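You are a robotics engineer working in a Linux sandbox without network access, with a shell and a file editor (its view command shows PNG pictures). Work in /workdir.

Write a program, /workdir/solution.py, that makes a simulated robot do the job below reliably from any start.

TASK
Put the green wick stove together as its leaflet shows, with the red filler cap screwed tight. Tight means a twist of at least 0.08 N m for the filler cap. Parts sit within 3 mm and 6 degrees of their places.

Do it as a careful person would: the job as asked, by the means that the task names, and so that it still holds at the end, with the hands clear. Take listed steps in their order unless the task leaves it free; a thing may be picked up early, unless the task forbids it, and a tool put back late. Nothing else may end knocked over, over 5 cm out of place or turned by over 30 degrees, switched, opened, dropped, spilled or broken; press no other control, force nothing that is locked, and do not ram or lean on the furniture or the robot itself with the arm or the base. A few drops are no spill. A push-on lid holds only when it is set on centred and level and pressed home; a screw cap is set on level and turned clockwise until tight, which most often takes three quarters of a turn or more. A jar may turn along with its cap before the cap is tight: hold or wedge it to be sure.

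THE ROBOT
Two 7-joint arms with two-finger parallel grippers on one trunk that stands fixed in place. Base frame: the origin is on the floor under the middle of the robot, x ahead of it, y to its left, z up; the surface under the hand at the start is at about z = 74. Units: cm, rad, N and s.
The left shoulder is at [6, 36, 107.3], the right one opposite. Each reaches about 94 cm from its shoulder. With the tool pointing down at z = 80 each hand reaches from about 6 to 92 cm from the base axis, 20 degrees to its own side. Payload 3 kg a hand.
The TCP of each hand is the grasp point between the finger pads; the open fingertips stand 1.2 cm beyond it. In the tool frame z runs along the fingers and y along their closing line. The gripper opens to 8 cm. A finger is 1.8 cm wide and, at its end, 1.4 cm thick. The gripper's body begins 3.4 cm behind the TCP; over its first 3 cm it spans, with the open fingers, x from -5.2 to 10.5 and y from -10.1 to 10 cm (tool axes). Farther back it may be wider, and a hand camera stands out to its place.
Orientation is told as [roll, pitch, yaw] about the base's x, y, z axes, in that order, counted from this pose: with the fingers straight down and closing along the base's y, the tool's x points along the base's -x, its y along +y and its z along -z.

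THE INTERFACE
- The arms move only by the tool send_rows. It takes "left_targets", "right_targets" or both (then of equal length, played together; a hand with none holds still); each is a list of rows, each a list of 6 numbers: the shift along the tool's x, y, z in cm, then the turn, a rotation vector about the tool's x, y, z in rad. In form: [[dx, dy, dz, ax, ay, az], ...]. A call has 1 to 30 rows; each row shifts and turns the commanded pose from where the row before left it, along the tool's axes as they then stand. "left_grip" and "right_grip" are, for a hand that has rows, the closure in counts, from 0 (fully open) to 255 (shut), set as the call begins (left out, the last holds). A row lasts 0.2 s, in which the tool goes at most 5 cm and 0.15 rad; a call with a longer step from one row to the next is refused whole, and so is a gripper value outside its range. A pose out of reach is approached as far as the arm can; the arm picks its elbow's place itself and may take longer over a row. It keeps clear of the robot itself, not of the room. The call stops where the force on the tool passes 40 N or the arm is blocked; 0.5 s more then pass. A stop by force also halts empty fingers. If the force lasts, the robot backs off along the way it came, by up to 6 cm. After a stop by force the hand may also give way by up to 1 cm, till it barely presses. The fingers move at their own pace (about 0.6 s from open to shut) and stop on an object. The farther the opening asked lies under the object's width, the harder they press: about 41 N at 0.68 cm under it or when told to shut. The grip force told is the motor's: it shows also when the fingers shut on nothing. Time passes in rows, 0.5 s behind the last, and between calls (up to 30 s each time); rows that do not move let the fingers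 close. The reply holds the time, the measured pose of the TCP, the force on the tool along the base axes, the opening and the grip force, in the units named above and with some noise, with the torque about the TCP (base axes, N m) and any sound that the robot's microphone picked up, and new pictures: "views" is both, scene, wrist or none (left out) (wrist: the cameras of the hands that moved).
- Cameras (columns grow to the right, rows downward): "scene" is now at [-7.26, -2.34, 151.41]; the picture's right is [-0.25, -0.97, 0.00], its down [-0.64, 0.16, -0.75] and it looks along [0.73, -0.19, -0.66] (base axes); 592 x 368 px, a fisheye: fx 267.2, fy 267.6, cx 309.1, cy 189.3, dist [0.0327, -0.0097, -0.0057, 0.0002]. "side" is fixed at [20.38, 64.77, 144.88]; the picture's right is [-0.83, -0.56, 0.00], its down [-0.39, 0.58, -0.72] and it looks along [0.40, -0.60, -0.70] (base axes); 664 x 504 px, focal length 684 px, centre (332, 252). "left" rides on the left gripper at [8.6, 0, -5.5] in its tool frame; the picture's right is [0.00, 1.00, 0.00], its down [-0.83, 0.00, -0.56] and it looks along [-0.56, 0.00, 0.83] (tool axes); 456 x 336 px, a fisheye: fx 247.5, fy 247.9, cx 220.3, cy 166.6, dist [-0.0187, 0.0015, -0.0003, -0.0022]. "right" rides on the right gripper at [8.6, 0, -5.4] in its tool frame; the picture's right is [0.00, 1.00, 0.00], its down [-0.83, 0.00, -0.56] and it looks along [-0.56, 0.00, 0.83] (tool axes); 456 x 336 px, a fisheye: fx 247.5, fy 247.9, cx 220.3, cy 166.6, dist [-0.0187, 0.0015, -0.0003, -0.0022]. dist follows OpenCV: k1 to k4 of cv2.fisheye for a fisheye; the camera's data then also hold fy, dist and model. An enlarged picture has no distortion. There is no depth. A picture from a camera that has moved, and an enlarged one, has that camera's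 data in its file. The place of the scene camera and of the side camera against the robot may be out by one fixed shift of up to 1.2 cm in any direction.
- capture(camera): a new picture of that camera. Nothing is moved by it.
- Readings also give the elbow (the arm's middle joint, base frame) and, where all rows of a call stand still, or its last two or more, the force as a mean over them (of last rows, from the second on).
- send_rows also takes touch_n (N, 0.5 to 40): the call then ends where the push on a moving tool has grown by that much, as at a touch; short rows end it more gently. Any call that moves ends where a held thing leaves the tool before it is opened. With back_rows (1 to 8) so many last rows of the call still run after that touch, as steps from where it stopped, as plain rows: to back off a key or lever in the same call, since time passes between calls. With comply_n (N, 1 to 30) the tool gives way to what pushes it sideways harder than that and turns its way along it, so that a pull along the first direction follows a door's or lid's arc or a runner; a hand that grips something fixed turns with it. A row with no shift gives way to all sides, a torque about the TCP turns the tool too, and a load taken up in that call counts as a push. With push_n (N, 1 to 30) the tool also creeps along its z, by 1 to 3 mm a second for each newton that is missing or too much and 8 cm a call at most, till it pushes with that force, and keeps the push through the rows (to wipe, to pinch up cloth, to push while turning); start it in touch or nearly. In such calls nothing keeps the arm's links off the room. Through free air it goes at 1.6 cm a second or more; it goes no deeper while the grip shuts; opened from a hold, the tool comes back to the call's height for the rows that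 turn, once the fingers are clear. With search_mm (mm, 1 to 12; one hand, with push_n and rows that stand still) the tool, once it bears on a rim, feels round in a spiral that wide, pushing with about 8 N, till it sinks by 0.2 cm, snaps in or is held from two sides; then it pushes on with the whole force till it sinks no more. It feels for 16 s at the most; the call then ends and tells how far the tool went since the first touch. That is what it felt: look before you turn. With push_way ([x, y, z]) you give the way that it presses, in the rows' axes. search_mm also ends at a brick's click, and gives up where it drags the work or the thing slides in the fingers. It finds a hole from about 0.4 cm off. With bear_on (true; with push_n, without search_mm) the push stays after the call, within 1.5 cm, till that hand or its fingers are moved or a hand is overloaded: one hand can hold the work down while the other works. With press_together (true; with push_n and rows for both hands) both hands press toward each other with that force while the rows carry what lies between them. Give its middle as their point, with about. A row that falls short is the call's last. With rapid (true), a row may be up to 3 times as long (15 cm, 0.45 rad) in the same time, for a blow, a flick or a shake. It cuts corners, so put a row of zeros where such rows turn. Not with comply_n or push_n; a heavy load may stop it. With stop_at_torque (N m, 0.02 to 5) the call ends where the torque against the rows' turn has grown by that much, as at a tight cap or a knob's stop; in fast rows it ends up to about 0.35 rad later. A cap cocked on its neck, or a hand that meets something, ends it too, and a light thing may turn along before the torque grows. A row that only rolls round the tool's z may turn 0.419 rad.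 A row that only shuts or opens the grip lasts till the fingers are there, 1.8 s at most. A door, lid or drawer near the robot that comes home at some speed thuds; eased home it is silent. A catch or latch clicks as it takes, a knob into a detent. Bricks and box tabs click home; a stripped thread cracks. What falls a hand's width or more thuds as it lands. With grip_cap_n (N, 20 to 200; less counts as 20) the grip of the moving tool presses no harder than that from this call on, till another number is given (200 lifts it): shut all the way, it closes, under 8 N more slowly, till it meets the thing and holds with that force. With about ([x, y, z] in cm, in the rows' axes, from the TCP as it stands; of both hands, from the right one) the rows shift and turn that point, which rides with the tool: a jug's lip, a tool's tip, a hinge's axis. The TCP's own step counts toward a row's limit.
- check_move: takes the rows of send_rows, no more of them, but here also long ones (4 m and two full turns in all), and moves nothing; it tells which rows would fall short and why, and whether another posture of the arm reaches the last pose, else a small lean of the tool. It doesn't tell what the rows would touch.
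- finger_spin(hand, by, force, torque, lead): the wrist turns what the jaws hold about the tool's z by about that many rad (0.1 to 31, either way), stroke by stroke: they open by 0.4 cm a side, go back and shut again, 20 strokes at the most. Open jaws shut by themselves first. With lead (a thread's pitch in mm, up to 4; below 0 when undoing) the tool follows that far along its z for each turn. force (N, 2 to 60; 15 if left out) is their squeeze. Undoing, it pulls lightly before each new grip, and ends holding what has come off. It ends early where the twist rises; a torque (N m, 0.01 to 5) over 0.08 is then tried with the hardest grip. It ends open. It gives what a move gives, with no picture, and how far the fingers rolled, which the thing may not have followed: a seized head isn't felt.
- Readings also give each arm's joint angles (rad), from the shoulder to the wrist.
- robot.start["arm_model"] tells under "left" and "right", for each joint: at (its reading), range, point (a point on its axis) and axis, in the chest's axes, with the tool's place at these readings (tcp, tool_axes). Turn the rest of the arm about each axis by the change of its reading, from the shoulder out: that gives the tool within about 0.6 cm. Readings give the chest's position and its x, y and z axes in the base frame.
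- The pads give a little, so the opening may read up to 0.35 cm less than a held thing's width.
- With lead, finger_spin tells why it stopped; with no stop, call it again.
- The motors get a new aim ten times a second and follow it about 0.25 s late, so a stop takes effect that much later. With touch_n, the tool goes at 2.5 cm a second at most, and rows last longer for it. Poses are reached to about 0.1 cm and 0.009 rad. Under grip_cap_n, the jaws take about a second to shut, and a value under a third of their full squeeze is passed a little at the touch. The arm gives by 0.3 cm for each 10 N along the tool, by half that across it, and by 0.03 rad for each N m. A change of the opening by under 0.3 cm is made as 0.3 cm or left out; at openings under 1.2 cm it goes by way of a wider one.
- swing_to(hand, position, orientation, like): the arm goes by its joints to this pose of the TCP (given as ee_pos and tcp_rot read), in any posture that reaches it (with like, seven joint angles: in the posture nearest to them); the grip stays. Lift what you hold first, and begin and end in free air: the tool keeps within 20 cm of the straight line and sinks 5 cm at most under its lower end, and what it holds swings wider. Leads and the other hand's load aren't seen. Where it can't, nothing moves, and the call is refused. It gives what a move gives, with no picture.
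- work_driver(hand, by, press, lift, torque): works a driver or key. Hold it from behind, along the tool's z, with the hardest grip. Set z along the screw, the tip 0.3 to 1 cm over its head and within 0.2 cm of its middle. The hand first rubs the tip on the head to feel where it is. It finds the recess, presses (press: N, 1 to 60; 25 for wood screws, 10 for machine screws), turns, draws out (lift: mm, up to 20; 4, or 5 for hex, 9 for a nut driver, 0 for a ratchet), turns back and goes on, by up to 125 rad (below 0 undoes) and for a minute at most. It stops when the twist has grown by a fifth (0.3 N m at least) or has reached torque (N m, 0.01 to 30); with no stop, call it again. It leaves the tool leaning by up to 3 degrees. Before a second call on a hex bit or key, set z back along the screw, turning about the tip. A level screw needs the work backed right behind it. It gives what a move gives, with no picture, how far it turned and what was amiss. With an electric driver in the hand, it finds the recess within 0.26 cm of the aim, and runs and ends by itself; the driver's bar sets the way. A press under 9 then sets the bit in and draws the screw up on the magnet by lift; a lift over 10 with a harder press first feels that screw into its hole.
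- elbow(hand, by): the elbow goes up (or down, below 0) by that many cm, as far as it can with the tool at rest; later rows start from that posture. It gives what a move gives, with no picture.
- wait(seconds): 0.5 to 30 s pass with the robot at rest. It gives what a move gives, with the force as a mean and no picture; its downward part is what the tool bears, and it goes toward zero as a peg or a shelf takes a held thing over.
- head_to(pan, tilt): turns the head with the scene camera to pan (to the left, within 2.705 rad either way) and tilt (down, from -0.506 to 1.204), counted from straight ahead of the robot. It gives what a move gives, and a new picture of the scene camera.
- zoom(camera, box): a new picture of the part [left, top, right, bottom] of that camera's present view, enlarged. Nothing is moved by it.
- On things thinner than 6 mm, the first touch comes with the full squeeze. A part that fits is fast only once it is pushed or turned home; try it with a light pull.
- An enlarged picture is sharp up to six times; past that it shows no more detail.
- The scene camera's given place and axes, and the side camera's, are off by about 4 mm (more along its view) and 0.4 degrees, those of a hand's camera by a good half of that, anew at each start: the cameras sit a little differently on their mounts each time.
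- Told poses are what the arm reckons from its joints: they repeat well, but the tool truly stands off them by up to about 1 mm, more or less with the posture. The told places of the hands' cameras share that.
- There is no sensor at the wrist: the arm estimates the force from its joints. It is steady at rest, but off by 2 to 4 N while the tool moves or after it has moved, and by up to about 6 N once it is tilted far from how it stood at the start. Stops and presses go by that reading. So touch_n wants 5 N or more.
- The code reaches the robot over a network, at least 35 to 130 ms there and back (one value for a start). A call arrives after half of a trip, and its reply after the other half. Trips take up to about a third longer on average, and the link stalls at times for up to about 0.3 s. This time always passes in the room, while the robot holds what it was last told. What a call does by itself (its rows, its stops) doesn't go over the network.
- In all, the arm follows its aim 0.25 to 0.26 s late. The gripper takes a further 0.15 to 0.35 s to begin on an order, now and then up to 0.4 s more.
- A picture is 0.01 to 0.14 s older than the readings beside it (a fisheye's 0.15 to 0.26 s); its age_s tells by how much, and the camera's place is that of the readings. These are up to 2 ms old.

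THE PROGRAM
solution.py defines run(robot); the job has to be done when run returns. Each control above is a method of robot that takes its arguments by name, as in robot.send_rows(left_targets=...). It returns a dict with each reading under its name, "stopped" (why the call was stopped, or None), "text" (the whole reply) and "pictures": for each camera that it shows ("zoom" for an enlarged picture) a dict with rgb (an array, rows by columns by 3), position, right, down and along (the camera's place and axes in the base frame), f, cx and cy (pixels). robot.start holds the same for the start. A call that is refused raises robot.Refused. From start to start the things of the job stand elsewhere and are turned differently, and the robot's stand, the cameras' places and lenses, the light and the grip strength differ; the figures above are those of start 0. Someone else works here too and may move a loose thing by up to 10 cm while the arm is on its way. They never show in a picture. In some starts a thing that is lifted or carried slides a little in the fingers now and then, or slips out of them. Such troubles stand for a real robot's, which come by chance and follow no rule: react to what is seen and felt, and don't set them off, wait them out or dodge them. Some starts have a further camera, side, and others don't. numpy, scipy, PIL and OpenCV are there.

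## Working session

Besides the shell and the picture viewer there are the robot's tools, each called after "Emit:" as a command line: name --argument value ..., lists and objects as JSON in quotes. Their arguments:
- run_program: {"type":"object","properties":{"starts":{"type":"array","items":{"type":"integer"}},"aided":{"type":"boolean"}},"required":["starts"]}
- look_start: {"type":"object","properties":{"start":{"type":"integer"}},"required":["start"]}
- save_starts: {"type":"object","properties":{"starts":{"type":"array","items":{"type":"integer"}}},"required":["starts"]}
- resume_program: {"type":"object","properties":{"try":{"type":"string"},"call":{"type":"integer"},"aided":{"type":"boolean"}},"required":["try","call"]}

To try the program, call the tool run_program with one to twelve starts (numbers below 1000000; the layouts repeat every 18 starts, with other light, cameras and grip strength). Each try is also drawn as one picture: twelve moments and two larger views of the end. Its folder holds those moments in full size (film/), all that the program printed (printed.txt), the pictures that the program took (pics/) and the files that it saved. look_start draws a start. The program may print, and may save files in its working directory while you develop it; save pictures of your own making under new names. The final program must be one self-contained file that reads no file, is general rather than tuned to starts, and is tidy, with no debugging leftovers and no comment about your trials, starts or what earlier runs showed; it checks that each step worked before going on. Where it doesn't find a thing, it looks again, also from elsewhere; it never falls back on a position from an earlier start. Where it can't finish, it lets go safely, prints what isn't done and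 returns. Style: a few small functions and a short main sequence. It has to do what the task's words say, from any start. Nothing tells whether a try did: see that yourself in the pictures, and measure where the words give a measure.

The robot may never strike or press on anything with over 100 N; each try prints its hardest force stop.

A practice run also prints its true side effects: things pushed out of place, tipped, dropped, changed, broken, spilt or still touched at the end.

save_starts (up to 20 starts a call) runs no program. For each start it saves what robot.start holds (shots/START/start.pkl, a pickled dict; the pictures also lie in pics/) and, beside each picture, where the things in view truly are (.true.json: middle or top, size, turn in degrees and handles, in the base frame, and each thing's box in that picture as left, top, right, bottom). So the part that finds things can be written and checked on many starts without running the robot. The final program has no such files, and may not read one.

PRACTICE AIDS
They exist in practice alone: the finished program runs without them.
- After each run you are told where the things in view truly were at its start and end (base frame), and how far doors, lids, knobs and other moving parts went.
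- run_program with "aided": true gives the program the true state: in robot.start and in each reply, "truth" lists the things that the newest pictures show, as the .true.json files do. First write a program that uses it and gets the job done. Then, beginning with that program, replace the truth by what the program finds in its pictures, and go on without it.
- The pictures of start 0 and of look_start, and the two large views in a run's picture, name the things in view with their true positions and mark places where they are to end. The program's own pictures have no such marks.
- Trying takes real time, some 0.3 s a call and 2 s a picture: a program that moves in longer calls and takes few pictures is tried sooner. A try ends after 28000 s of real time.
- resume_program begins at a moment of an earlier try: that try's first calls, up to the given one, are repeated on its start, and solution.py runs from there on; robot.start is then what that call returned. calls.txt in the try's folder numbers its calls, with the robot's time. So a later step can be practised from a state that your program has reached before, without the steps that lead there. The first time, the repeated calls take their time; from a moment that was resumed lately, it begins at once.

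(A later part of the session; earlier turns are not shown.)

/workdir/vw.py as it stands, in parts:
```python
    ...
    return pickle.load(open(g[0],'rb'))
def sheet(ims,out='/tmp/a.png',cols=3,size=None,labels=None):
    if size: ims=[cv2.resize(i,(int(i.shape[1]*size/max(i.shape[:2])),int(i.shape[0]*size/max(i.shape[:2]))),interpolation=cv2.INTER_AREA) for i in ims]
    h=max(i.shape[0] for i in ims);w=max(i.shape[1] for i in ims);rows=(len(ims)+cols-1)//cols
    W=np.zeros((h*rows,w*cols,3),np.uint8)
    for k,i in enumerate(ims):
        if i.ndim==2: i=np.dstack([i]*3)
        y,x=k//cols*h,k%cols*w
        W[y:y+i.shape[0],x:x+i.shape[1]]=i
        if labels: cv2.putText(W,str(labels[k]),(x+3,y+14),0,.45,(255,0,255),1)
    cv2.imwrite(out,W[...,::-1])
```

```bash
def calibrate(bench, camera, views, doubt):
    """Learns a camera's mount and colour cast from views of the base; gives the base's pose."""
    def place(unknowns, view):
        seen = view.pose @ inv(frame(unknowns[:, 6:9], unknowns[:, 9:])) @ inv(view.pose)
        return seen @ nudge(base, unknowns[:, :6], BASE.middle)

    base = bench.poses["base"]
    for reaches in ((1.0, 0.7, 0.5, 0.3, 0.2, 0.12, 0.08), (0.2, 0.12, 0.08, 0.06, 0.05)):
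        unknowns, agreed = refine(BASE, views, place, doubt, reaches)
        base = nudge(base, unknowns[:6], BASE.middle)
    if agreed < 0.45:
        raise Trouble(f"the {camera.name} camera's views of the base don't agree")
    camera.error = camera.error @ frame(unknowns[6:9], unknowns[9:])
    wood = apply(base, around(np.radians(np.r_[35:145, 215:325]), 11.5))
    tones = [[view.read(tone, view.project(wood)) for tone in view.tones()[:2]] for view in views]
    tones = np.concatenate(tones, axis=1)
    camera.tint = camera.tint + np.median(tones[:, tones[0] > np.median(tones[0])], axis=1) - [0.22, -0.33]
    return base


def find_base(bench):
    """Finds the base with the head camera, then fixes its pose and all three cameras' mounts from close by."""
    for pan in (0.0, 0.5, -0.5):
        middle = around(np.array(pan), 58.0) + BOARD_TOP * UP
        wide = bench.head_views([middle], 55, pan)
        pose = search(BASE, wide, bench.guesses("base", middle, (36, 40), 2.0), LEVEL)[0][1]
        close = bench.head_views([place_of(pose) + BASE.middle], 15, pan)
        merit, pose = search(BASE, close, bench.guesses("base", place_of(pose), (3, 3), 0.6), LEVEL)[0]
        if merit > 0.5:
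            break
    else:
        raise Trouble("the base is nowhere to be seen")
    bench.poses["base"] = pose
    for arm in bench.arms[::-1]:
        views = bench.views_of(arm, "base", (9.0, 15.0, 9.0), 3.0)
        bench.poses["base"] = search(BASE, views, frame(grid((0, 0, 0), (3, 3, 0), 0.5)) @ bench.poses["base"], LEVEL)[0][1]
        bench.poses["base"] = calibrate(bench, arm.camera, views, (*LEVEL, 0.15, 0.15, 0.3, 0.005, 0.005, 0.005))
    seen = bench.poses["base"] @ inv(pose)
    bench.head.error = inv(close[0].pose) @ frame(place_of(bench.poses["base"]) - place_of(pose)) @ close[0].pose
    close[0].pose = close[0].pose @ bench.head.error
    calibrate(bench, bench.head, close, (1e-4,) * 6 + (0.8, 0.8, 0.8, 0.005, 0.005, 0.005))


def spot(bench, name, views, guesses, doubt=(1, 1, 0.3, 0.1, 0.1, 0.3), least=0.5):
    """Notes where a thing is if one of the guesses leads to it; tells whether one did."""
    if len(guesses):
        for view in views:
            view.screens = bench.screens(name, view.eye, place_of(guesses).mean(0))
        merit, pose = search(shape_of(name), views, guesses, doubt)[0]
        if merit > least:
            bench.poses[name] = pose
            return True
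    return False


def survey(bench):
    """Notes where the board, the leaflet and the loose parts are, as the head camera shows them."""
    middle = place_of(bench.poses["base"])
    tiles = bench.head_views([middle + (2, y, 2) for y in (-44, -15, 14, 38)], 23)
    if "board" not in bench.poses:
        spot(bench, "board", tiles, frame(grid((0, 0, 0), (10, 10, 0), 1.0)) @ bench.poses["base"], LEVEL, 0.0)
    beyond = middle + (30, 12, 0)
    spot(bench, "leaflet", bench.head_views([beyond + 12 * UP], 42), bench.guesses("leaflet", beyond, (14, 24), 1.5), LEVEL)
    loose = [name for name in ("heat shield", *LEGS, "outer chimney", "inner chimney", "burner ring", "pan support", "filler cap")
             if name not in bench.mounted]
    for name in loose:
        bench.poses.pop(name, None)
    for name in loose:
        if name in LEGS:
            hole = apply(bench.poses["board"], RACK_HOLES)[LEGS.index(name)]
            if spot(bench, name, tiles, frame(grid(hole, (0.6, 0.6, 0), 0.3)), (0.3, 0.3, 0.1, 0.01, 0.01, 0.01)):
                continue
        spot(bench, name, tiles, bench.guesses(name, middle + (0, -5, 0), (24, 54), 1.0))


def sweep(bench, name):
    """Looks for a part from above with the hand cameras, along the whole board and beside it."""
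    for y, x in [(y, x) for y in (-45, -20, 15, 38) for x in (-12, 12)]:
        point = place_of(bench.poses["base"]) + (x, y, 0)
        arm = bench.nearest_arm(point)
        poses = frame(grid(point + 30 * UP, (12, 12, 0), 6))[:, None] @ spin(ROUND[::2]) @ DOWN
        aim = (poses @ arm.mount @ lift(42.0))[..., :2, 3]
        cost = bench.cost(arm, poses, 8.0, 0.0) + 0.2 * norm(aim - point[:2], axis=-1)
        if np.isfinite(cost.min()):
            bench.travel(arm, poses.reshape(-1, 4, 4)[cost.argmin()])
            bench.link.call("wait", seconds=0.5)
            view = arm.camera.enlarge(arm.pose @ arm.mount, point[None], 19)
            if spot(bench, name, [view], bench.guesses(name, point, (16, 16), 0.8), least=0.75):
                yield


def right_way_up(name, pose, views):
    """The outer chimney's ends differ only in the first row of holes, which is whole at its top."""
    if PARTS[name].shape is not OUTER or tilt_of(pose) < 0.8:
        return pose
    flipped = pose @ lift(9.2) @ pitch(np.pi)
    if tilt_of(flipped) < 0.8:
        return flipped

    def holes(pose):
        total = 0
        for view in views:
            eye = apply(inv(pose), view.eye[None])[0]
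            band = around(np.arctan2(eye[1], eye[0]) + np.linspace(-0.7, 0.7, 60), 2.75) + lift(np.array([8.68, 8.74, 8.8]))[:, None, :3, 3]
            total += np.log(view.read(view.image, view.project(apply(pose, band)))[..., 1]).std(-1).mean()
        return total
    return max(pose, flipped, key=holes)


def inspect(bench, name):
    """Fits a part in two close views about where it is believed to be; gives the views if it is there."""
    shape, believed = shape_of(name), bench.poses[name]
    views = bench.views_of(bench.nearest_arm(bench.middle(name)), name)
    guesses = frame(grid((0, 0, 0), (1.2, 1.2, 0.4), 0.4)) @ believed
    merit, pose = search(shape, views, guesses, SNUG if shape is LEG else LOOSE, 2)[0]
    if believed[2, 3] < BOARD_TOP + 4 + shape.radius * np.sin(tilt_of(believed)) and (merit < 0.9 or tilt_of(pose) > 0.1):
        guesses = bench.guesses(name, bench.middle(name), (1.5, 1.5), 0.5)
        if len(guesses) and shape is not LEG:
            merit, pose = max((merit, pose), search(shape, views, guesses, LOOSE)[0], key=lambda fit: fit[0])
    if merit < SURE:
        return None
    bench.poses[name] = right_way_up(name, pose, views)
    return views


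def whereabouts(bench, name):
    """Tries one idea after another of where a part is: as noted, near there, and anywhere on the table."""
    if name in bench.poses:
        yield
        for distance in (16.0, 22.0):
            arm, middle = bench.nearest_arm(bench.middle(name)), bench.middle(name)
            bench.visit(arm, name, distance=distance)
            if spot(bench, name, [bench.look(arm, name, margin=distance - 2)], bench.guesses(name, middle, (distance - 2,) * 2, 0.7)):
                yield
        survey(bench)
        if name in bench.poses:
            yield
    bench.poses.pop(name, None)
    yield from sweep(bench, name)


def locate(bench, name):
    """Finds a part exactly; gives the views that show it."""
    for _ in whereabouts(bench, name):
        views = inspect(bench, name)
        if views:
            return views
    bench.poses.pop(name, None)
    raise Trouble(f"the {name} is nowhere to be seen")
EOF
cat > src/f_work.py <<'EOF'


# ---------------------------------------------------------------- planning

def free_seats(bench, name):
    """The places on the stove where a part may go."""
    seats = bench.poses["base"] @ PARTS[name].seats
    others = [bench.poses[leg] for leg in LEGS if leg in bench.mounted and leg != name]
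    if name in LEGS:
        return seats[[all(norm(place_of(seat) - place_of(other)) > 3 for other in others) for seat in seats]]
    return seats


def is_seated(bench, name):
    shape, pose = shape_of(name), bench.poses[name]
    ends = np.array([0 * UP, shape.middle])
    miss = norm(apply(free_seats(bench, name), ends) - apply(pose, ends), axis=-1).max(-1).min()
    return miss < 0.35 and tilt_of(pose) < np.radians(5) and (shape is not CAP or bench.tight)


def free_spots(bench, name, ways):
    """A few roomy places on the board to set a part down, the nearer the better."""
    shape, board = shape_of(name), bench.poses["board"]
    border = shape.cloud[:, 0].max() + 1.5 if tilt_of(ways[0]) < 0.1 else shape.radius + 1
    places = apply(board, grid((0, 0, 0), (12.25 - border, 43 - border, 0), 1.5))
    cloud = bench.cloud(place_of(board), 80, but=(name,))
    room = cKDTree(cloud[cloud[:, 2] > BOARD_TOP + 0.2, :2]).query(places[:, :2])[0] - border
    merit = np.minimum(room, 7) - 0.08 * norm(places - bench.middle(name), axis=1) - 0.3 * np.maximum(places[:, 0] - 68, 0)
    return [frame(place_of(spot)) @ way for spot in distinct(BASE, frame(places[room > 0]), merit[room > 0], 12)[::2] for way in ways]


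def goals(bench, name):
    """Where to take a part, by preference: its seat, upright on the board, or lying with its top toward the robot."""
    shape = shape_of(name)
    yield free_seats(bench, name)[:1], True
    if shape is not LEG:
        yield free_spots(bench, name, [np.eye(4)]), False
    lying = [way for way in rests(shape) if abs(way[2, 2]) < 0.1 and way[0, 2] < -0.8]
    if lying and tilt_of(bench.poses[name]) > 0.8:
        yield free_spots(bench, name, lying[::2]), False


def plan(bench, name):
    """Chooses an arm, a grip and a goal; gives the arm, the tool's pose on the part, the goal and whether it is the seat."""
    part, pose = PARTS[name], bench.poses[name]
    if part.turns is ROUND:
        level = np.arctan2(pose[2, 1], pose[2, 0])
        pose = bench.poses[name] = pose @ spin(level)
    first = bench.nearest_arm(bench.middle(name))
    picks = pose @ spin(part.turns)[:, None] @ part.grips
    depth = place_of(part.grips)[:, 2] - place_of(part.grips)[0, 2]
    pick_costs = {}
    for places, final in goals(bench, name):
        for arm in (first, bench.arms[first is bench.arms[0]]):
            if arm not in pick_costs:
                pick_costs[arm] = bench.cost(arm, picks, part.approach, 10.0, but=(name,)) + np.maximum(depth, 0)
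                if tilt_of(pose) > 0.1:
                    pick_costs[arm] += 4 * np.abs(picks[..., 2, 1])
            usable = np.isfinite(pick_costs[arm].min(0)) & (tilt_of(part.grips @ DOWN) < (part.steepest if final else 4))
            options = []
            for goal in places if usable.any() else ():
                rise = max(part.stages[0], 17.0 * (name in LEGS)) + 3 if final else 8.0
                sets = goal @ spin(part.turns)[:, None] @ part.grips[usable]
                costs = bench.cost(arm, sets, part.release, rise, but=(name,))
                eyes = place_of(sets @ arm.mount).reshape(-1, 3)
                costs += 3 * bench.hidden(name, apply(goal, around(ROUND, part.shape.cloud[:, 0].max()) + 2.5 * UP), eyes).reshape(costs.shape)
                for k, grip in enumerate(np.nonzero(usable)[0]):
                    for a in np.argsort(pick_costs[arm][:, grip])[:2]:
                        for b in np.argsort(costs[:, k])[:2]:
                            options.append((pick_costs[arm][a, grip] + costs[b, k], picks[a, grip], sets[b, k], rise))
            for cost, start, end, rise in sorted(options, key=lambda option: option[0])[:25]:
                if np.isfinite(cost):
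                    if norm(place_of(arm.pose) - place_of(start)) > 35:
                        bench.visit(arm, name)
                    if arm.can_pass([lift(10.0) @ start, start, lift(10.0) @ start, lift(rise) @ end, end]):
                        grip = inv(pose) @ start
                        return arm, grip, end @ inv(grip), final
    raise Trouble(f"there is no way to take the {name}")


# ---------------------------------------------------------------- handling

def same_turn(name, pose, like):
    turns = PARTS[name].turns
    return respin(pose, like, np.radians(np.arange(0, 360, 0.1)) if turns is ROUND else turns)


def confirm(bench, arm, name, views):
    """Takes a further view of a part that is about to be gripped, to see that it has stayed put."""
    shape, pose = shape_of(name), bench.poses[name]
    view = bench.look(arm, name)
    found, agreed = settle(shape, [view], pose, SNUG)
    if agreed + 0.3 * filled(shape, found, [view]) < 0.5 or norm(place_of(found) - place_of(pose)) > 0.6:
        raise Trouble(f"the {name} is no longer where it was")
    bench.poses[name] = settle(shape, [*views, view], pose, SNUG)[0]


def examine(bench, arm):
    """Measures how the held part sits in the fingers."""
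    name, part = arm.holding, PARTS[arm.holding]
    if abs(arm.reading("opening") - part.width) < max(0.5 * min(part.width, 1), 0.2):
        view = bench.look(arm, name, arm.pose @ arm.held, 2.0)
        down = UP @ arm.pose[:3, :3] * -1
        slides = frame(np.outer(np.arange(-0.6, 3.1, 0.3), down))[:, None] @ pitch(np.arange(-0.3, 0.31, 0.05))
        guesses = arm.pose @ frame(grid((0, 0, 0), (0.6, 0, 0), 0.3))[:, None, None] @ slides @ arm.held
        merit, pose = search(part.shape, [view], guesses.reshape(-1, 4, 4), SNUG, 3)[0]
        if merit > 0.5:
            arm.held = same_turn(name, inv(arm.pose) @ pose, arm.held)
            bench.poses[name] = arm.pose @ arm.held
            return
    raise Trouble(f"the {name} is not in the fingers as it should be")


def pick(bench, arm, name, grip, views):
    part = PARTS[name]
    top = apply(bench.poses[name], part.shape.cloud)[:, 2].max()
    tool = bench.poses[name] @ grip
    bench.travel(arm, lift(top + 4.0 - tool[2, 3]) @ tool)
    arm.grip(part.approach)
    confirm(bench, arm, name, views)
    tool = bench.poses[name] @ grip
    arm.move(frame((*place_of(tool)[:2], arm.pose[2, 3])) @ frame(-place_of(tool)) @ tool)
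    if arm.feel(tool, 0.4) and arm.pose[2, 3] > tool[2, 3] + 0.3:
        raise Trouble(f"the hand touched something on its way to the {name}")
    confirm(bench, arm, name, views)
    arm.grip(0)
    arm.holding, arm.held = name, inv(arm.pose) @ bench.poses[name]
    arm.move(lift(4.5) @ arm.pose, 1.0)
    examine(bench, arm)


def let_go(bench, arm):
    """Opens the fingers a little and draws them up clear of what they held."""
    name = arm.holding
    bench.poses[name] = arm.pose @ arm.held
    arm.grip(max(PARTS[name].release, arm.reading("opening")))
    arm.holding = None
    top = apply(bench.poses[name], shape_of(name).cloud)[:, 2].max()
    arm.move(lift(max(top + 3.5 - arm.pose[2, 3], 2)) @ arm.pose, 1.0)
    arm.grip(8)


def set_down(bench, arm, goal):
    bench.travel(arm, lift(3.0) @ goal @ inv(arm.held))
    examine(bench, arm)
    arm.move(lift(1.5) @ goal @ inv(arm.held))
    arm.feel(lift(-0.7) @ goal @ inv(arm.held), 0.2)
    let_go(bench, arm)


def track_base(bench, arm):
    view = bench.look(arm, "base", margin=1.0)
    pose, agreed = settle(BASE, [view], bench.poses["base"], (0.3, 0.3, 0.03, 0.002, 0.002, 0.03))
    if agreed < 0.4:
        raise Trouble("the base is not where it was")
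    bench.shift_base(pose)


def screw_tight(bench, arm):
    for _ in range(5):
        text = bench.link.call("finger_spin", hand=arm.side, by=6.3, force=20, torque=0.15, lead=3)["text"]
        if "torque asked for" in text:
            bench.tight = True
            return
    raise Trouble("the filler cap does not get tight")


def insert(bench, arm, goal):
    """Lines the held part up over its seat and lowers it by touch, trying again where it catches."""
    name, part = arm.holding, PARTS[arm.holding]
    seat = inv(bench.poses["base"]) @ goal
    sink = 1.0 if part.shape is CAP else 0.0

    def tool(height):
        return lift(height) @ bench.poses["base"] @ seat @ inv(arm.held)

    bench.travel(arm, tool(part.stages[0] + 1.5))
    for _ in range(4):
        for height, lower in zip(part.stages, (*part.stages[1:], sink - 0.6)):
            examine(bench, arm)
            track_base(bench, arm)
            arm.move(tool(height), 0.5)
            arm.move(tool(height), 0.5)
            if arm.feel(tool(lower)):
                break
        examine(bench, arm)
        above = (inv(bench.poses["base"] @ seat) @ bench.poses[name])[2, 3]
        if above < sink + 0.3:
            if part.shape is CAP:
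                screw_tight(bench, arm)
                arm.held = inv(arm.pose) @ bench.poses["base"] @ seat
            return let_go(bench, arm)
        arm.move(lift(part.stages[0] - above) @ arm.pose, 1.0)
    raise Trouble(f"the {name} does not go into its seat")


def recover(bench):
    """Gets the hands clear after a mishap, setting down whatever they still hold."""
    for arm in bench.arms:
        name = arm.holding
        if name and arm.reading("opening") > 0.4 * PARTS[name].width:
            arm.drive(lift(6.0) @ arm.pose, 1.0)
            spot = free_spots(bench, name, [np.eye(4)])[0]
            goal = same_turn(name, spot, arm.pose @ arm.held)
            bench.travel(arm, lift(4.0) @ goal @ inv(arm.held))
            arm.feel(lift(-1.0) @ goal @ inv(arm.held))
            let_go(bench, arm)
        elif name:
            bench.poses[name] = arm.pose @ arm.held
            bench.poses[name][2, 3] = BOARD_TOP
            arm.holding = None
        if arm.pose[2, 3] < 100:
            arm.drive(lift(6.0) @ arm.pose, 1.0)
        arm.grip(8)


def install(bench, name):
    """Brings one part to its seat; tells whether it is seen to sit there."""
    for _ in range(8):
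        try:
            views = locate(bench, name)
            if is_seated(bench, name):
                bench.mounted.append(name)
                return True
            arm, grip, goal, final = plan(bench, name)
            pick(bench, arm, name, grip, views)
            (insert if final else set_down)(bench, arm, goal)
        except Trouble as trouble:
            print(f"{name}: {trouble}")
            recover(bench)
    return False


def run(robot):
    bench = Bench(robot)
    try:
        find_base(bench)
        survey(bench)
        for name in ORDER:
            if not install(bench, name):
                break
        for arm in bench.arms:
            bench.travel(arm, arm.rest)
    except Trouble as trouble:
        print(trouble)
    missing = [name for name in ORDER if name not in bench.mounted]
    print("Not done: " + ", ".join(missing) if missing else "The stove is assembled.")
EOF
sed -i 's/^from scipy.spatial.transform/from scipy.spatial import cKDTree\nfrom scipy.spatial.transform/' src/a_geometry.py
cat > src/z_dev.py <<'EOF'


# DEV
import time as _t, pickle as _pk, os as _os, traceback as _tb
np.set_printoptions(precision=2, suppress=True, linewidth=200)
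_S = dict(bench=None, n=0, calls=0, truth={}, f=None, depth=0)
def _log(*a):
    if _S['f'] is None: _S['f'] = open('log.txt', 'w')
    b = _S['bench']
    print(f"[{_S['calls']} {b.link.readings['time_s'] if b else 0:.0f}s]", *a, file=_S['f'], flush=True)
_NAMES = {id(BASE): 'stove base', id(CAP): 'filler cap', id(RING): 'burner ring', id(INNER): 'inner chimney', id(OUTER): 'outer chimney', id(SHIELD): 'heat shield', id(LEG): 'stove leg', id(SUPPORT): 'pan support', id(BOARD): 'stove parts board', id(LEAFLET): 'stove leaflet'}
def _cmp(shape, pose, views):
    c = apply(pose, shape.middle[None])[0]; out = f'{c} tilt {np.degrees(tilt_of(pose)):.1f}'
    T = [t for v in views for t in (v.truth or []) if t['name'] == _NAMES[id(shape)]][::-1]
    if T:
        t = min(T, key=lambda t: round(norm(c - t['centre']), 0))
        if shape is SUPPORT: c = min((apply(pose @ spin(a), np.array([[.9, 0, 1.2]]))[0] for a in THIRDS), key=lambda c: norm(c - t['centre']))
        out += f" err {c - t['centre']} true tilt {t['tilt']}"
    return out
def _draw(shape, pose, views, tag):
    ims = []
    for v in views[-4:]:
        im = v.rgb.copy(); _, px, _, sh = edges(shape, pose, v, 1, v.screens); px = px[sh & v.covers(px)]
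        for x, y in np.rint(px).astype(int): im[y:y + 2, x:x + 2] = (0, 255, 255) if shape is CAP else (255, 0, 255)
        ims.append(cv2.resize(im, (456, 456)))
    _S['n'] += 1; _os.makedirs('o', exist_ok=True)
    cv2.imwrite(f"o/{_S['n']:03d}_{tag}.jpg", np.hstack(ims)[..., ::-1]); return _S['n']
def _keep(n, shape, views, extra):
    nm = {id(s): k for k, s in globals().items() if isinstance(s, Shape)}
    _pk.dump(dict(shape=nm[id(shape)], views=[dict(call=v.call, f=v.f, centre=v.centre, pose=v.pose, tint=v.tint, detail=v.detail, truth=v.truth, png=cv2.imencode('.png', v.rgb)[1], screens=[(nm.get(id(s)) or float(2 * s.blocks[0][1][1]), p) for s, p in v.screens]) for v in views], **extra), open(f'o/{n:03d}.pkl', 'wb'))
_call = Link.call
def call(self, control, **k):
    r = _call(self, control, **k); _S['calls'] += 1; _S['last'] = r
    if r.get('stopped'): _log('   stop', control, str(r['stopped'])[:110], [r.get(h + '_force') for h in ('left', 'right') if h + '_targets' in k])
    if control == 'check_move' and ('fall short' in r['text'] or not _S.get('cm')): _S['cm'] = 1; _log('   check', r['text'][-260:].replace('\n', ' | '))
    if control == 'finger_spin': _log('   spin', ' | '.join(l for l in r['text'].split('\n') if not any(w in l for w in ('joint', 'elbow', 'chest', 'head', 'time_s', 'right_' if k['hand'] == 'left' else 'left_'))))
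    elif 'sound' in r['text'].lower() or 'heard' in r['text'].lower(): _log('   sound', [l for l in r['text'].split('\n') if 'sound' in l.lower() or 'heard' in l.lower()])
    return r
Link.call = call
_vi = View.__init__
def vi(self, picture, *a):
    _vi(self, picture, *a); self.rgb = picture['rgb']; self.truth = _S['last'].get('truth'); self.call = _S['calls']
View.__init__ = vi
_search, _settle, _refine = search, settle, refine
def search(shape, views, poses, doubt, count=4):
    t = _t.process_time(); _S['depth'] += 1; r = _search(shape, views, poses, doubt, count); _S['depth'] -= 1
    who = _tb.extract_stack()[-2].name; n = _draw(shape, r[0][1], views, who)
    if who != 'spot' or len(views) < 3: _keep(n, shape, views, dict(who=who, pose=r[0][1], merit=r[0][0], doubt=doubt, poses=poses.astype(np.float32) if len(poses) < 3000 else None))
    _log(f'  #{n} {who} {_NAMES[id(shape)]} merit', ' '.join(f'{m:.2f}' for m, _ in r[:2]), _cmp(shape, r[0][1], views), f'{_t.process_time() - t:.1f}cpu')
    return r
def settle(shape, views, pose, doubt):
    r = _settle(shape, views, pose, doubt)
    if not _S['depth']:
        who = _tb.extract_stack()[-2].name; n = _draw(shape, r[0], views[-1:], who) if len(views) == 1 else 0
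        if n: _keep(n, shape, views, dict(who=who, pose=r[0], merit=r[1], doubt=doubt, start=pose))
        _log(f'  #{n} {who} {_NAMES[id(shape)]} agreed {r[1]:.2f} moved', place_of(r[0]) - place_of(pose), _cmp(shape, r[0], views[-1:]))
    return r
def _wrap(name, after=None):
    f = globals()[name]
    def g(*a, **k):
        t = _t.process_time(); r = f(*a, **k)
        _log(name, *(after(a, r) if after else ()), f'{_t.process_time() - t:.1f}cpu'); return r
    globals()[name] = g
def _ang(arm, p):
    l, w, h = arm.angles(p); return f'{place_of(p)} lean {np.degrees(norm(l)):.0f} heading {np.degrees(h):.0f} wound {w:.1f}'
_wrap('calibrate', lambda a, r: (a[1].name, place_of(a[1].error), np.degrees(turn_of(a[1].error)), a[1].tint, place_of(r), np.degrees(turn_of(r)[2]).round(2)))
_wrap('plan', lambda a, r: (a[1], r[0].side, 'final' if r[3] else 'spot', 'grip', place_of(r[1]), np.degrees(tilt_of(r[1] @ DOWN)).round(), 'pick', _ang(r[0], a[0].poses[a[1]] @ r[1]), 'place', _ang(r[0], r[2] @ r[1])))
_wrap('examine', lambda a, r: ('foot in tool', place_of(a[1].held), 'axis', a[1].held[:3, 2], 'opening', a[1].reading('opening')))
_wrap('is_seated', lambda a, r: (a[1], r, place_of(inv(a[0].poses['base']) @ a[0].poses[a[1]])))
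_wrap('let_go'); _wrap('recover'); _wrap('survey')
_bi = Bench.__init__
def bi(self, robot): _bi(self, robot); _S['bench'] = self
Bench.__init__ = bi
_ti = Trouble.__init__
def ti(self, *a): _ti(self, *a); _log('TROUBLE', *a)
Trouble.__init__ = ti
_run = run
def run(robot):
    try: _run(robot)
    except Exception: _log('CRASH', _tb.format_exc()); print('CRASH')
    _log('END', _S['bench'].mounted, f'{_t.process_time():.0f}cpu')
EOF
cat > mk.sh <<'EOF'
#!/bin/bash
cd /workdir
if [ "$1" = final ]; then cat src/[a-f]_*.py > solution.py; else cat src/[a-z]_*.py > solution.py; fi
python -c "import time;t=time.time();import solution;print('ok',round(time.time()-t,1),{k:len(p.grips) for k,p in solution.PARTS.items()})"
EOF
chmod +x mk.sh; ./mk.sh
```

```text
ok 0.5 {'filler cap': 39, 'burner ring': 15, 'inner chimney': 35, 'outer chimney': 33, 'heat shield': 54, 'pan support': 26, 'first leg': 18, 'second leg': 18, 'third leg': 18}
```

Emit:
run_program --starts '[3]' --aided true

```text
start 3: the program ran to its end; ended at 720 s after 421 calls; force stops 0; side effects: none; picture: runs/011_start3/film.png
truly, at the start (base frame, cm): stove base middle [60.8, -0.9, 79.3], turned -92.0 degrees; burner ring middle [56.9, 15.7, 76.1], turned -92.0 degrees; inner chimney middle [49.8, -17.6, 79.1], turned 23.0 degrees; outer chimney middle [57.2, -38.4, 79.5], turned -93.0 degrees; heat shield middle [69.6, -29.5, 80.1], turned 26.0 degrees; stove leg middle [51.8, -26.6, 82.5], turned -92.0 degrees; stove leg middle [51.6, -32.4, 82.5], turned -92.0 degrees; stove leg middle [51.4, -38.2, 82.5], turned -92.0 degrees; pan support middle [59.0, 36.4, 76.1], turned 165.0 degrees; filler cap middle [66.4, 14.9, 75.7], turned -38.0 degrees; stove parts board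 middle [60.8, -0.9, 75.8], turned -92.0 degrees; stove leaflet middle [91.2, 13.5, 87.3], turned -82.0 degrees
truly, at the end (base frame, cm): stove base middle [60.8, -0.9, 79.3], turned -92.0 degrees; burner ring middle [56.9, 15.7, 76.1], turned -92.0 degrees; inner chimney middle [49.7, -17.6, 79.1], turned 23.0 degrees; outer chimney middle [57.2, -38.4, 79.5], turned -93.0 degrees; heat shield middle [69.6, -29.5, 80.1], turned 26.0 degrees; stove leg middle [51.8, -26.6, 82.5], turned -92.0 degrees; stove leg middle [51.6, -32.4, 82.5], turned -92.0 degrees; stove leg middle [51.4, -38.2, 82.5], turned -92.0 degrees; pan support middle [59.0, 36.4, 76.1], turned 165.0 degrees; filler cap middle [65.2, 5.4, 80.7], turned 7.0 degrees
filler cap: the filler cap does not get tight
filler cap: the filler cap is nowhere to be seen
filler cap: the filler cap is nowhere to be seen
filler cap: the filler cap is nowhere to be seen
filler cap: the filler cap is nowhere to be seen
filler cap: the filler cap is nowhere to be seen
filler cap: the filler cap is nowhere to be seen
filler cap: the filler cap is nowhere to be seen
Not done: filler cap, burner ring, inner chimney, outer chimney, heat shield, first leg, second leg, third leg, pan support
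```

```bash
cd /workdir && head -60 runs/011_start3/log.txt | cut -c1-420; cat > ov.py <<'EOF'
import sys,glob,cv2,numpy as np
d=sys.argv[1]; ims=[]
for n in sys.argv[2:]:
    f=glob.glob(f'/workdir/runs/{d}/o/{int(n):03d}_*.jpg')[0]; im=cv2.imread(f)
    for k in range(0,im.shape[1],456):
        t=im[:,k:k+456].copy(); cv2.putText(t,f.split('/')[-1][:-4],(3,14),0,.5,(0,255,255),1); ims.append(t)
c=min(4,len(ims)); ims+=[0*ims[0]]*(-len(ims)%c)
W=np.vstack([np.hstack(ims[k:k+c]) for k in range(0,len(ims),c)])
if len(ims)>4: W=cv2.resize(W,None,fx=.8,fy=.8,interpolation=cv2.INTER_AREA)
cv2.imwrite('/tmp/a.png',W)
EOF
```

```text
[6 8s]   #1 find_base stove base merit 0.83 0.35 [61.15 -1.42 79.28] tilt 0.1 err [ 0.35 -0.52 -0.02] true tilt 0 0.9cpu
[12 14s]   #2 find_base stove base merit 0.66 0.35 [61.1  -1.5  79.28] tilt 0.2 err [ 0.3  -0.6  -0.02] true tilt 0 0.7cpu
[24 33s]   #3 find_base stove base merit 0.59 0.19 [60.71 -0.92 79.25] tilt 0.1 err [-0.09 -0.02 -0.05] true tilt 0 1.5cpu
[24 33s] calibrate right [-0.05  0.01 -0.2 ] [-0.1  -0.1  -0.04] [ 0.02 -0.  ] [60.76 -0.91 74.85] -122.01 0.1cpu
[38 59s]   #4 find_base stove base merit 0.44 [60.75 -0.65 79.25] tilt 0.0 err [-0.05  0.25 -0.05] true tilt 0 0.8cpu
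[38 59s] calibrate left [0.21 0.14 0.35] [ 0.01  0.14 -0.04] [0.01 0.02] [60.86 -0.9  74.85] -122.14 0.1cpu
[38 59s] calibrate scene [-0.36  0.11  1.15] [ 0.06 -0.11 -0.04] [ 0.02 -0.04] [60.86 -0.9  74.85] -122.14 0.0cpu
[47 71s]   #5 spot stove parts board merit 0.27 0.16 [54.87 -9.51 76.3 ] tilt 0.1 1.6cpu
[53 77s]   #6 spot stove leaflet merit 0.63 0.40 [91.86 13.67 87.25] tilt 0.0 0.4cpu
[53 77s]   #7 spot heat shield merit 1.10 0.48 [ 69.07 -29.23  80.59] tilt 0.1 err [-0.53  0.27  0.49] true tilt 0 2.7cpu
[53 77s]   #8 spot stove leg merit 0.11 0.05 [54.38 17.32 82.37] tilt 0.6 err [ 2.58 43.92 -0.13] true tilt 0 0.2cpu
[53 77s]   #9 spot stove leg merit 0.91 0.86 [79.88 25.75 74.69] tilt 87.9 err [28.08 52.35 -7.81] true tilt 0 2.6cpu
[53 77s]   #10 spot stove leg merit 0.11 0.03 [51.72 24.85 82.52] tilt 0.3 err [-0.08 51.45  0.02] true tilt 0 0.2cpu
[53 77s]   #11 spot stove leg merit 0.95 0.92 [81.25 18.89 74.42] tilt 92.2 err [29.45 45.49 -8.08] true tilt 0 2.6cpu
[53 77s]   #12 spot stove leg merit 0.24 [50.5  28.03 82.26] tilt 0.1 err [-1.3  54.63 -0.24] true tilt 0 0.1cpu
[53 77s]   #13 spot stove leg merit 0.95 0.94 [80.86 19.78 74.62] tilt 92.3 err [29.06 46.38 -7.88] true tilt 0 2.5cpu
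[53 77s]   #14 spot outer chimney merit 0.77 0.62 [ 56.97 -38.26  79.76] tilt 0.1 err [-0.23  0.14  0.26] true tilt 0 2.5cpu
[53 77s]   #15 spot inner chimney merit 1.11 0.80 [ 49.66 -17.56  79.29] tilt 0.7 err [-0.14  0.04  0.19] true tilt 0 2.7cpu
[53 77s]   #16 spot burner ring merit 0.97 0.93 [56.59 15.68 76.36] tilt 4.6 err [-0.31 -0.02  0.26] true tilt 0 1.8cpu
[53 77s]   #17 spot pan support merit 0.82 0.32 [59.39 37.37 75.96] tilt 0.3 err [ 0.15  0.1  -0.14] true tilt 0 4.3cpu
[53 77s]   #18 spot filler cap merit 1.20 1.16 [67.2  15.1  74.97] tilt 1.2 err [ 0.8   0.2  -0.73] true tilt 0 2.6cpu
[53 77s] survey 27.4cpu
[61 114s]   #19 inspect filler cap merit 1.10 [66.44 14.87 75.77] tilt 0.6 err [ 0.04 -0.03  0.07] true tilt 0 0.4cpu
[61 114s] is_seated filler cap False [-16.32  -3.65   0.07] 0.0cpu
[62 114s]    check every row is in reach
[62 114s] plan filler cap left final grip [-0.   0.   1.8] 0.0 pick [66.44 14.88 76.72] lean 1 heading -132 wound -1.2 place [64.79  5.37 81.65] lean 0 heading -92 wound -0.3 0.9cpu
[67 121s]   #20 confirm filler cap agreed 0.91 moved [-0.09 -0.04 -0.03] [66.38 14.84 75.74] tilt 1.0 err [-0.02 -0.06  0.04] true tilt 0
[67 121s]   #0 confirm filler cap agreed 0.85 moved [-0.02  0.01  0.02] [66.43 14.88 75.79] tilt 0.2 err [ 0.03 -0.02  0.09] true tilt 0
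[71 126s]   #21 confirm filler cap agreed 0.86 moved [-0.07 -0.06 -0.06] [66.39 14.83 75.73] tilt 1.5 err [-0.01 -0.07  0.03] true tilt 0
[71 126s]   #0 confirm filler cap agreed 0.83 moved [ 0.   -0.01 -0.03] [66.44 14.87 75.77] tilt 0.6 err [ 0.04 -0.03  0.07] true tilt 0
[75 130s]   #22 examine filler cap merit 0.90 0.51 [66.33 14.64 80.11] tilt 2.6 err [-0.07 -0.16 -0.09] true tilt 0 0.2cpu
[75 130s] examine foot in tool [-0.35  0.05  1.98] axis [ 0.04  0.01 -1.  ] opening 2.82 0.2cpu
[80 136s]   #23 examine filler cap merit 0.98 0.59 [64.76  5.37 84.89] tilt 2.7 err [-0.04 -0.03 -0.01] true tilt 2 0.3cpu
[80 136s] examine foot in tool [-0.21  0.04  1.93] axis [-0.01 -0.02 -1.  ] opening 2.82 0.3cpu
[82 137s]   #24 track_base stove base agreed 0.56 moved [-0.03 -0.03  0.01] [60.82 -0.94 79.26] tilt 0.0 err [ 0.02 -0.04 -0.04] true tilt 0
[87 143s]   #25 examine filler cap merit 1.00 0.65 [64.73  5.34 81.09] tilt 2.9 err [ 0.03 -0.06 -0.01] true tilt 1 0.3cpu
[87 143s] examine foot in tool [-0.24  0.02  1.94] axis [ 0.02  0.03 -1.  ] opening 2.82 0.4cpu
[88 173s]    spin left_ee_pos: [64.78, 5.65, 82.2] | left_tcp_rot: [-0.019, 0.002, -1.618] | left_force: [2.8, 0.1, -0.1] | left_mean force: [2.74, -0.11, 0.05] | left_moment: [-0.26, 0.14, 0.07] | left_opening: 4.4 | left_finger_force: 0.2 | fingers rolled: 6.301 | strokes: 4
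[89 203s]    spin left_ee_pos: [64.86, 5.74, 82.28] | left_tcp_rot: [-0.023, -0.002, -1.644] | left_force: [0.3, 0.9, 0.9] | left_mean force: [0.13, 0.9, 1.42] | left_moment: [0.02, 0.04, 0.15] | left_opening: 4.36 | left_finger_force: 0.0 | fingers rolled: 6.301 | strokes: 4
[90 233s]    spin left_ee_pos: [65.05, 5.76, 82.47] | left_tcp_rot: [-0.023, -0.004, -1.662] | left_force: [-0.9, -0.8, -1.5] | left_mean force: [-0.82, -0.76, -1.43] | left_moment: [-0.13, -0.05, 0.16] | left_opening: 4.31 | left_finger_force: 0.0 | fingers rolled: 6.301 | strokes: 4
[91 263s]    spin left_ee_pos: [65.2, 5.86, 82.48] | left_tcp_rot: [-0.028, -0.001, -1.689] | left_force: [0.8, 1.0, -0.5] | left_mean force: [0.93, 0.98, 0.03] | left_moment: [-0.07, 0.14, 0.22] | left_opening: 4.2 | left_finger_force: 0.1 | fingers rolled: 6.301 | strokes: 4
[92 293s]    spin left_ee_pos: [65.3, 5.84, 82.49] | left_tcp_rot: [-0.024, 0.0, -1.716] | left_force: [-0.9, 0.1, -0.1] | left_mean force: [-0.99, 0.29, 0.11] | left_moment: [0.12, -0.1, 0.13] | left_opening: 4.2 | left_finger_force: 0.2 | fingers rolled: 6.301 | strokes: 4
[92 293s] TROUBLE the filler cap does not get tight
[99 307s] let_go 0.0cpu
[102 311s] recover 0.1cpu
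[110 320s]   #26 inspect filler cap merit 0.12 0.00 [41.13  7.17 74.58] tilt 13.9 err [-24.07   1.77  -6.12] true tilt 4 0.4cpu
[110 320s]   #27 inspect filler cap merit 0.32 0.21 [39.55  5.67 76.76] tilt 73.8 err [-25.65   0.27  -3.94] true tilt 4 0.4cpu
[114 323s]   #28 spot filler cap merit 0.53 0.40 [33.89 -5.98 75.27] tilt 93.6 err [-31.31 -11.38  -5.43] true tilt 4 0.4cpu
[124 339s]   #29 inspect filler cap merit 0.29 0.21 [37.46 -6.5  74.73] tilt 110.7 err [-27.74 -11.9   -5.97] true tilt 4 0.4cpu
[124 339s]   #30 inspect filler cap merit 0.35 0.31 [31.86 -4.78 74.62] tilt 82.9 err [-33.34 -10.18  -6.08] true tilt 4 0.3cpu
[128 343s]   #31 spot filler cap merit 0.43 0.41 [ 36.73 -25.83  75.48] tilt 93.1 err [-28.47 -31.23  -5.22] true tilt 4 0.5cpu
[143 357s]   #32 spot stove leaflet merit 0.59 0.52 [92.11 14.   87.24] tilt 0.1 0.3cpu
[143 357s]   #33 spot heat shield merit 1.04 0.51 [ 69.02 -29.21  80.62] tilt 0.1 err [-0.58  0.29  0.52] true tilt 0 2.3cpu
[143 357s]   #34 spot stove leg merit 0.12 0.08 [54.3  17.28 82.31] tilt 0.3 err [ 2.5  43.88 -0.19] true tilt 0 0.2cpu
[143 357s]   #35 spot stove leg merit 0.90 0.90 [ 45.53 -52.8   74.74] tilt 92.0 err [ -5.87 -14.6   -7.76] true tilt 0 2.1cpu
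[143 357s]   #36 spot stove leg merit 0.12 0.03 [51.64 24.79 82.46] tilt 0.7 err [-0.16 51.39 -0.04] true tilt 0 0.1cpu
[143 357s]   #37 spot stove leg merit 0.93 0.90 [ 47.66 -54.13  74.83] tilt 94.8 err [ -3.74 -15.93  -7.67] true tilt 0 2.1cpu
[143 357s]   #38 spot stove leg merit 0.17 [50.31 28.23 82.45] tilt 1.0 err [-1.49 54.83 -0.05] true tilt 0 0.1cpu
[143 357s]   #39 spot stove leg merit 0.99 0.95 [ 40.62 -49.85  74.42] tilt 90.8 err [-10.78 -11.65  -8.08] true tilt 0 2.0cpu
[143 357s]   #40 spot outer chimney merit 0.79 0.62 [ 57.23 -38.38  79.55] tilt 0.5 err [0.03 0.02 0.05] true tilt 0 2.2cpu
```

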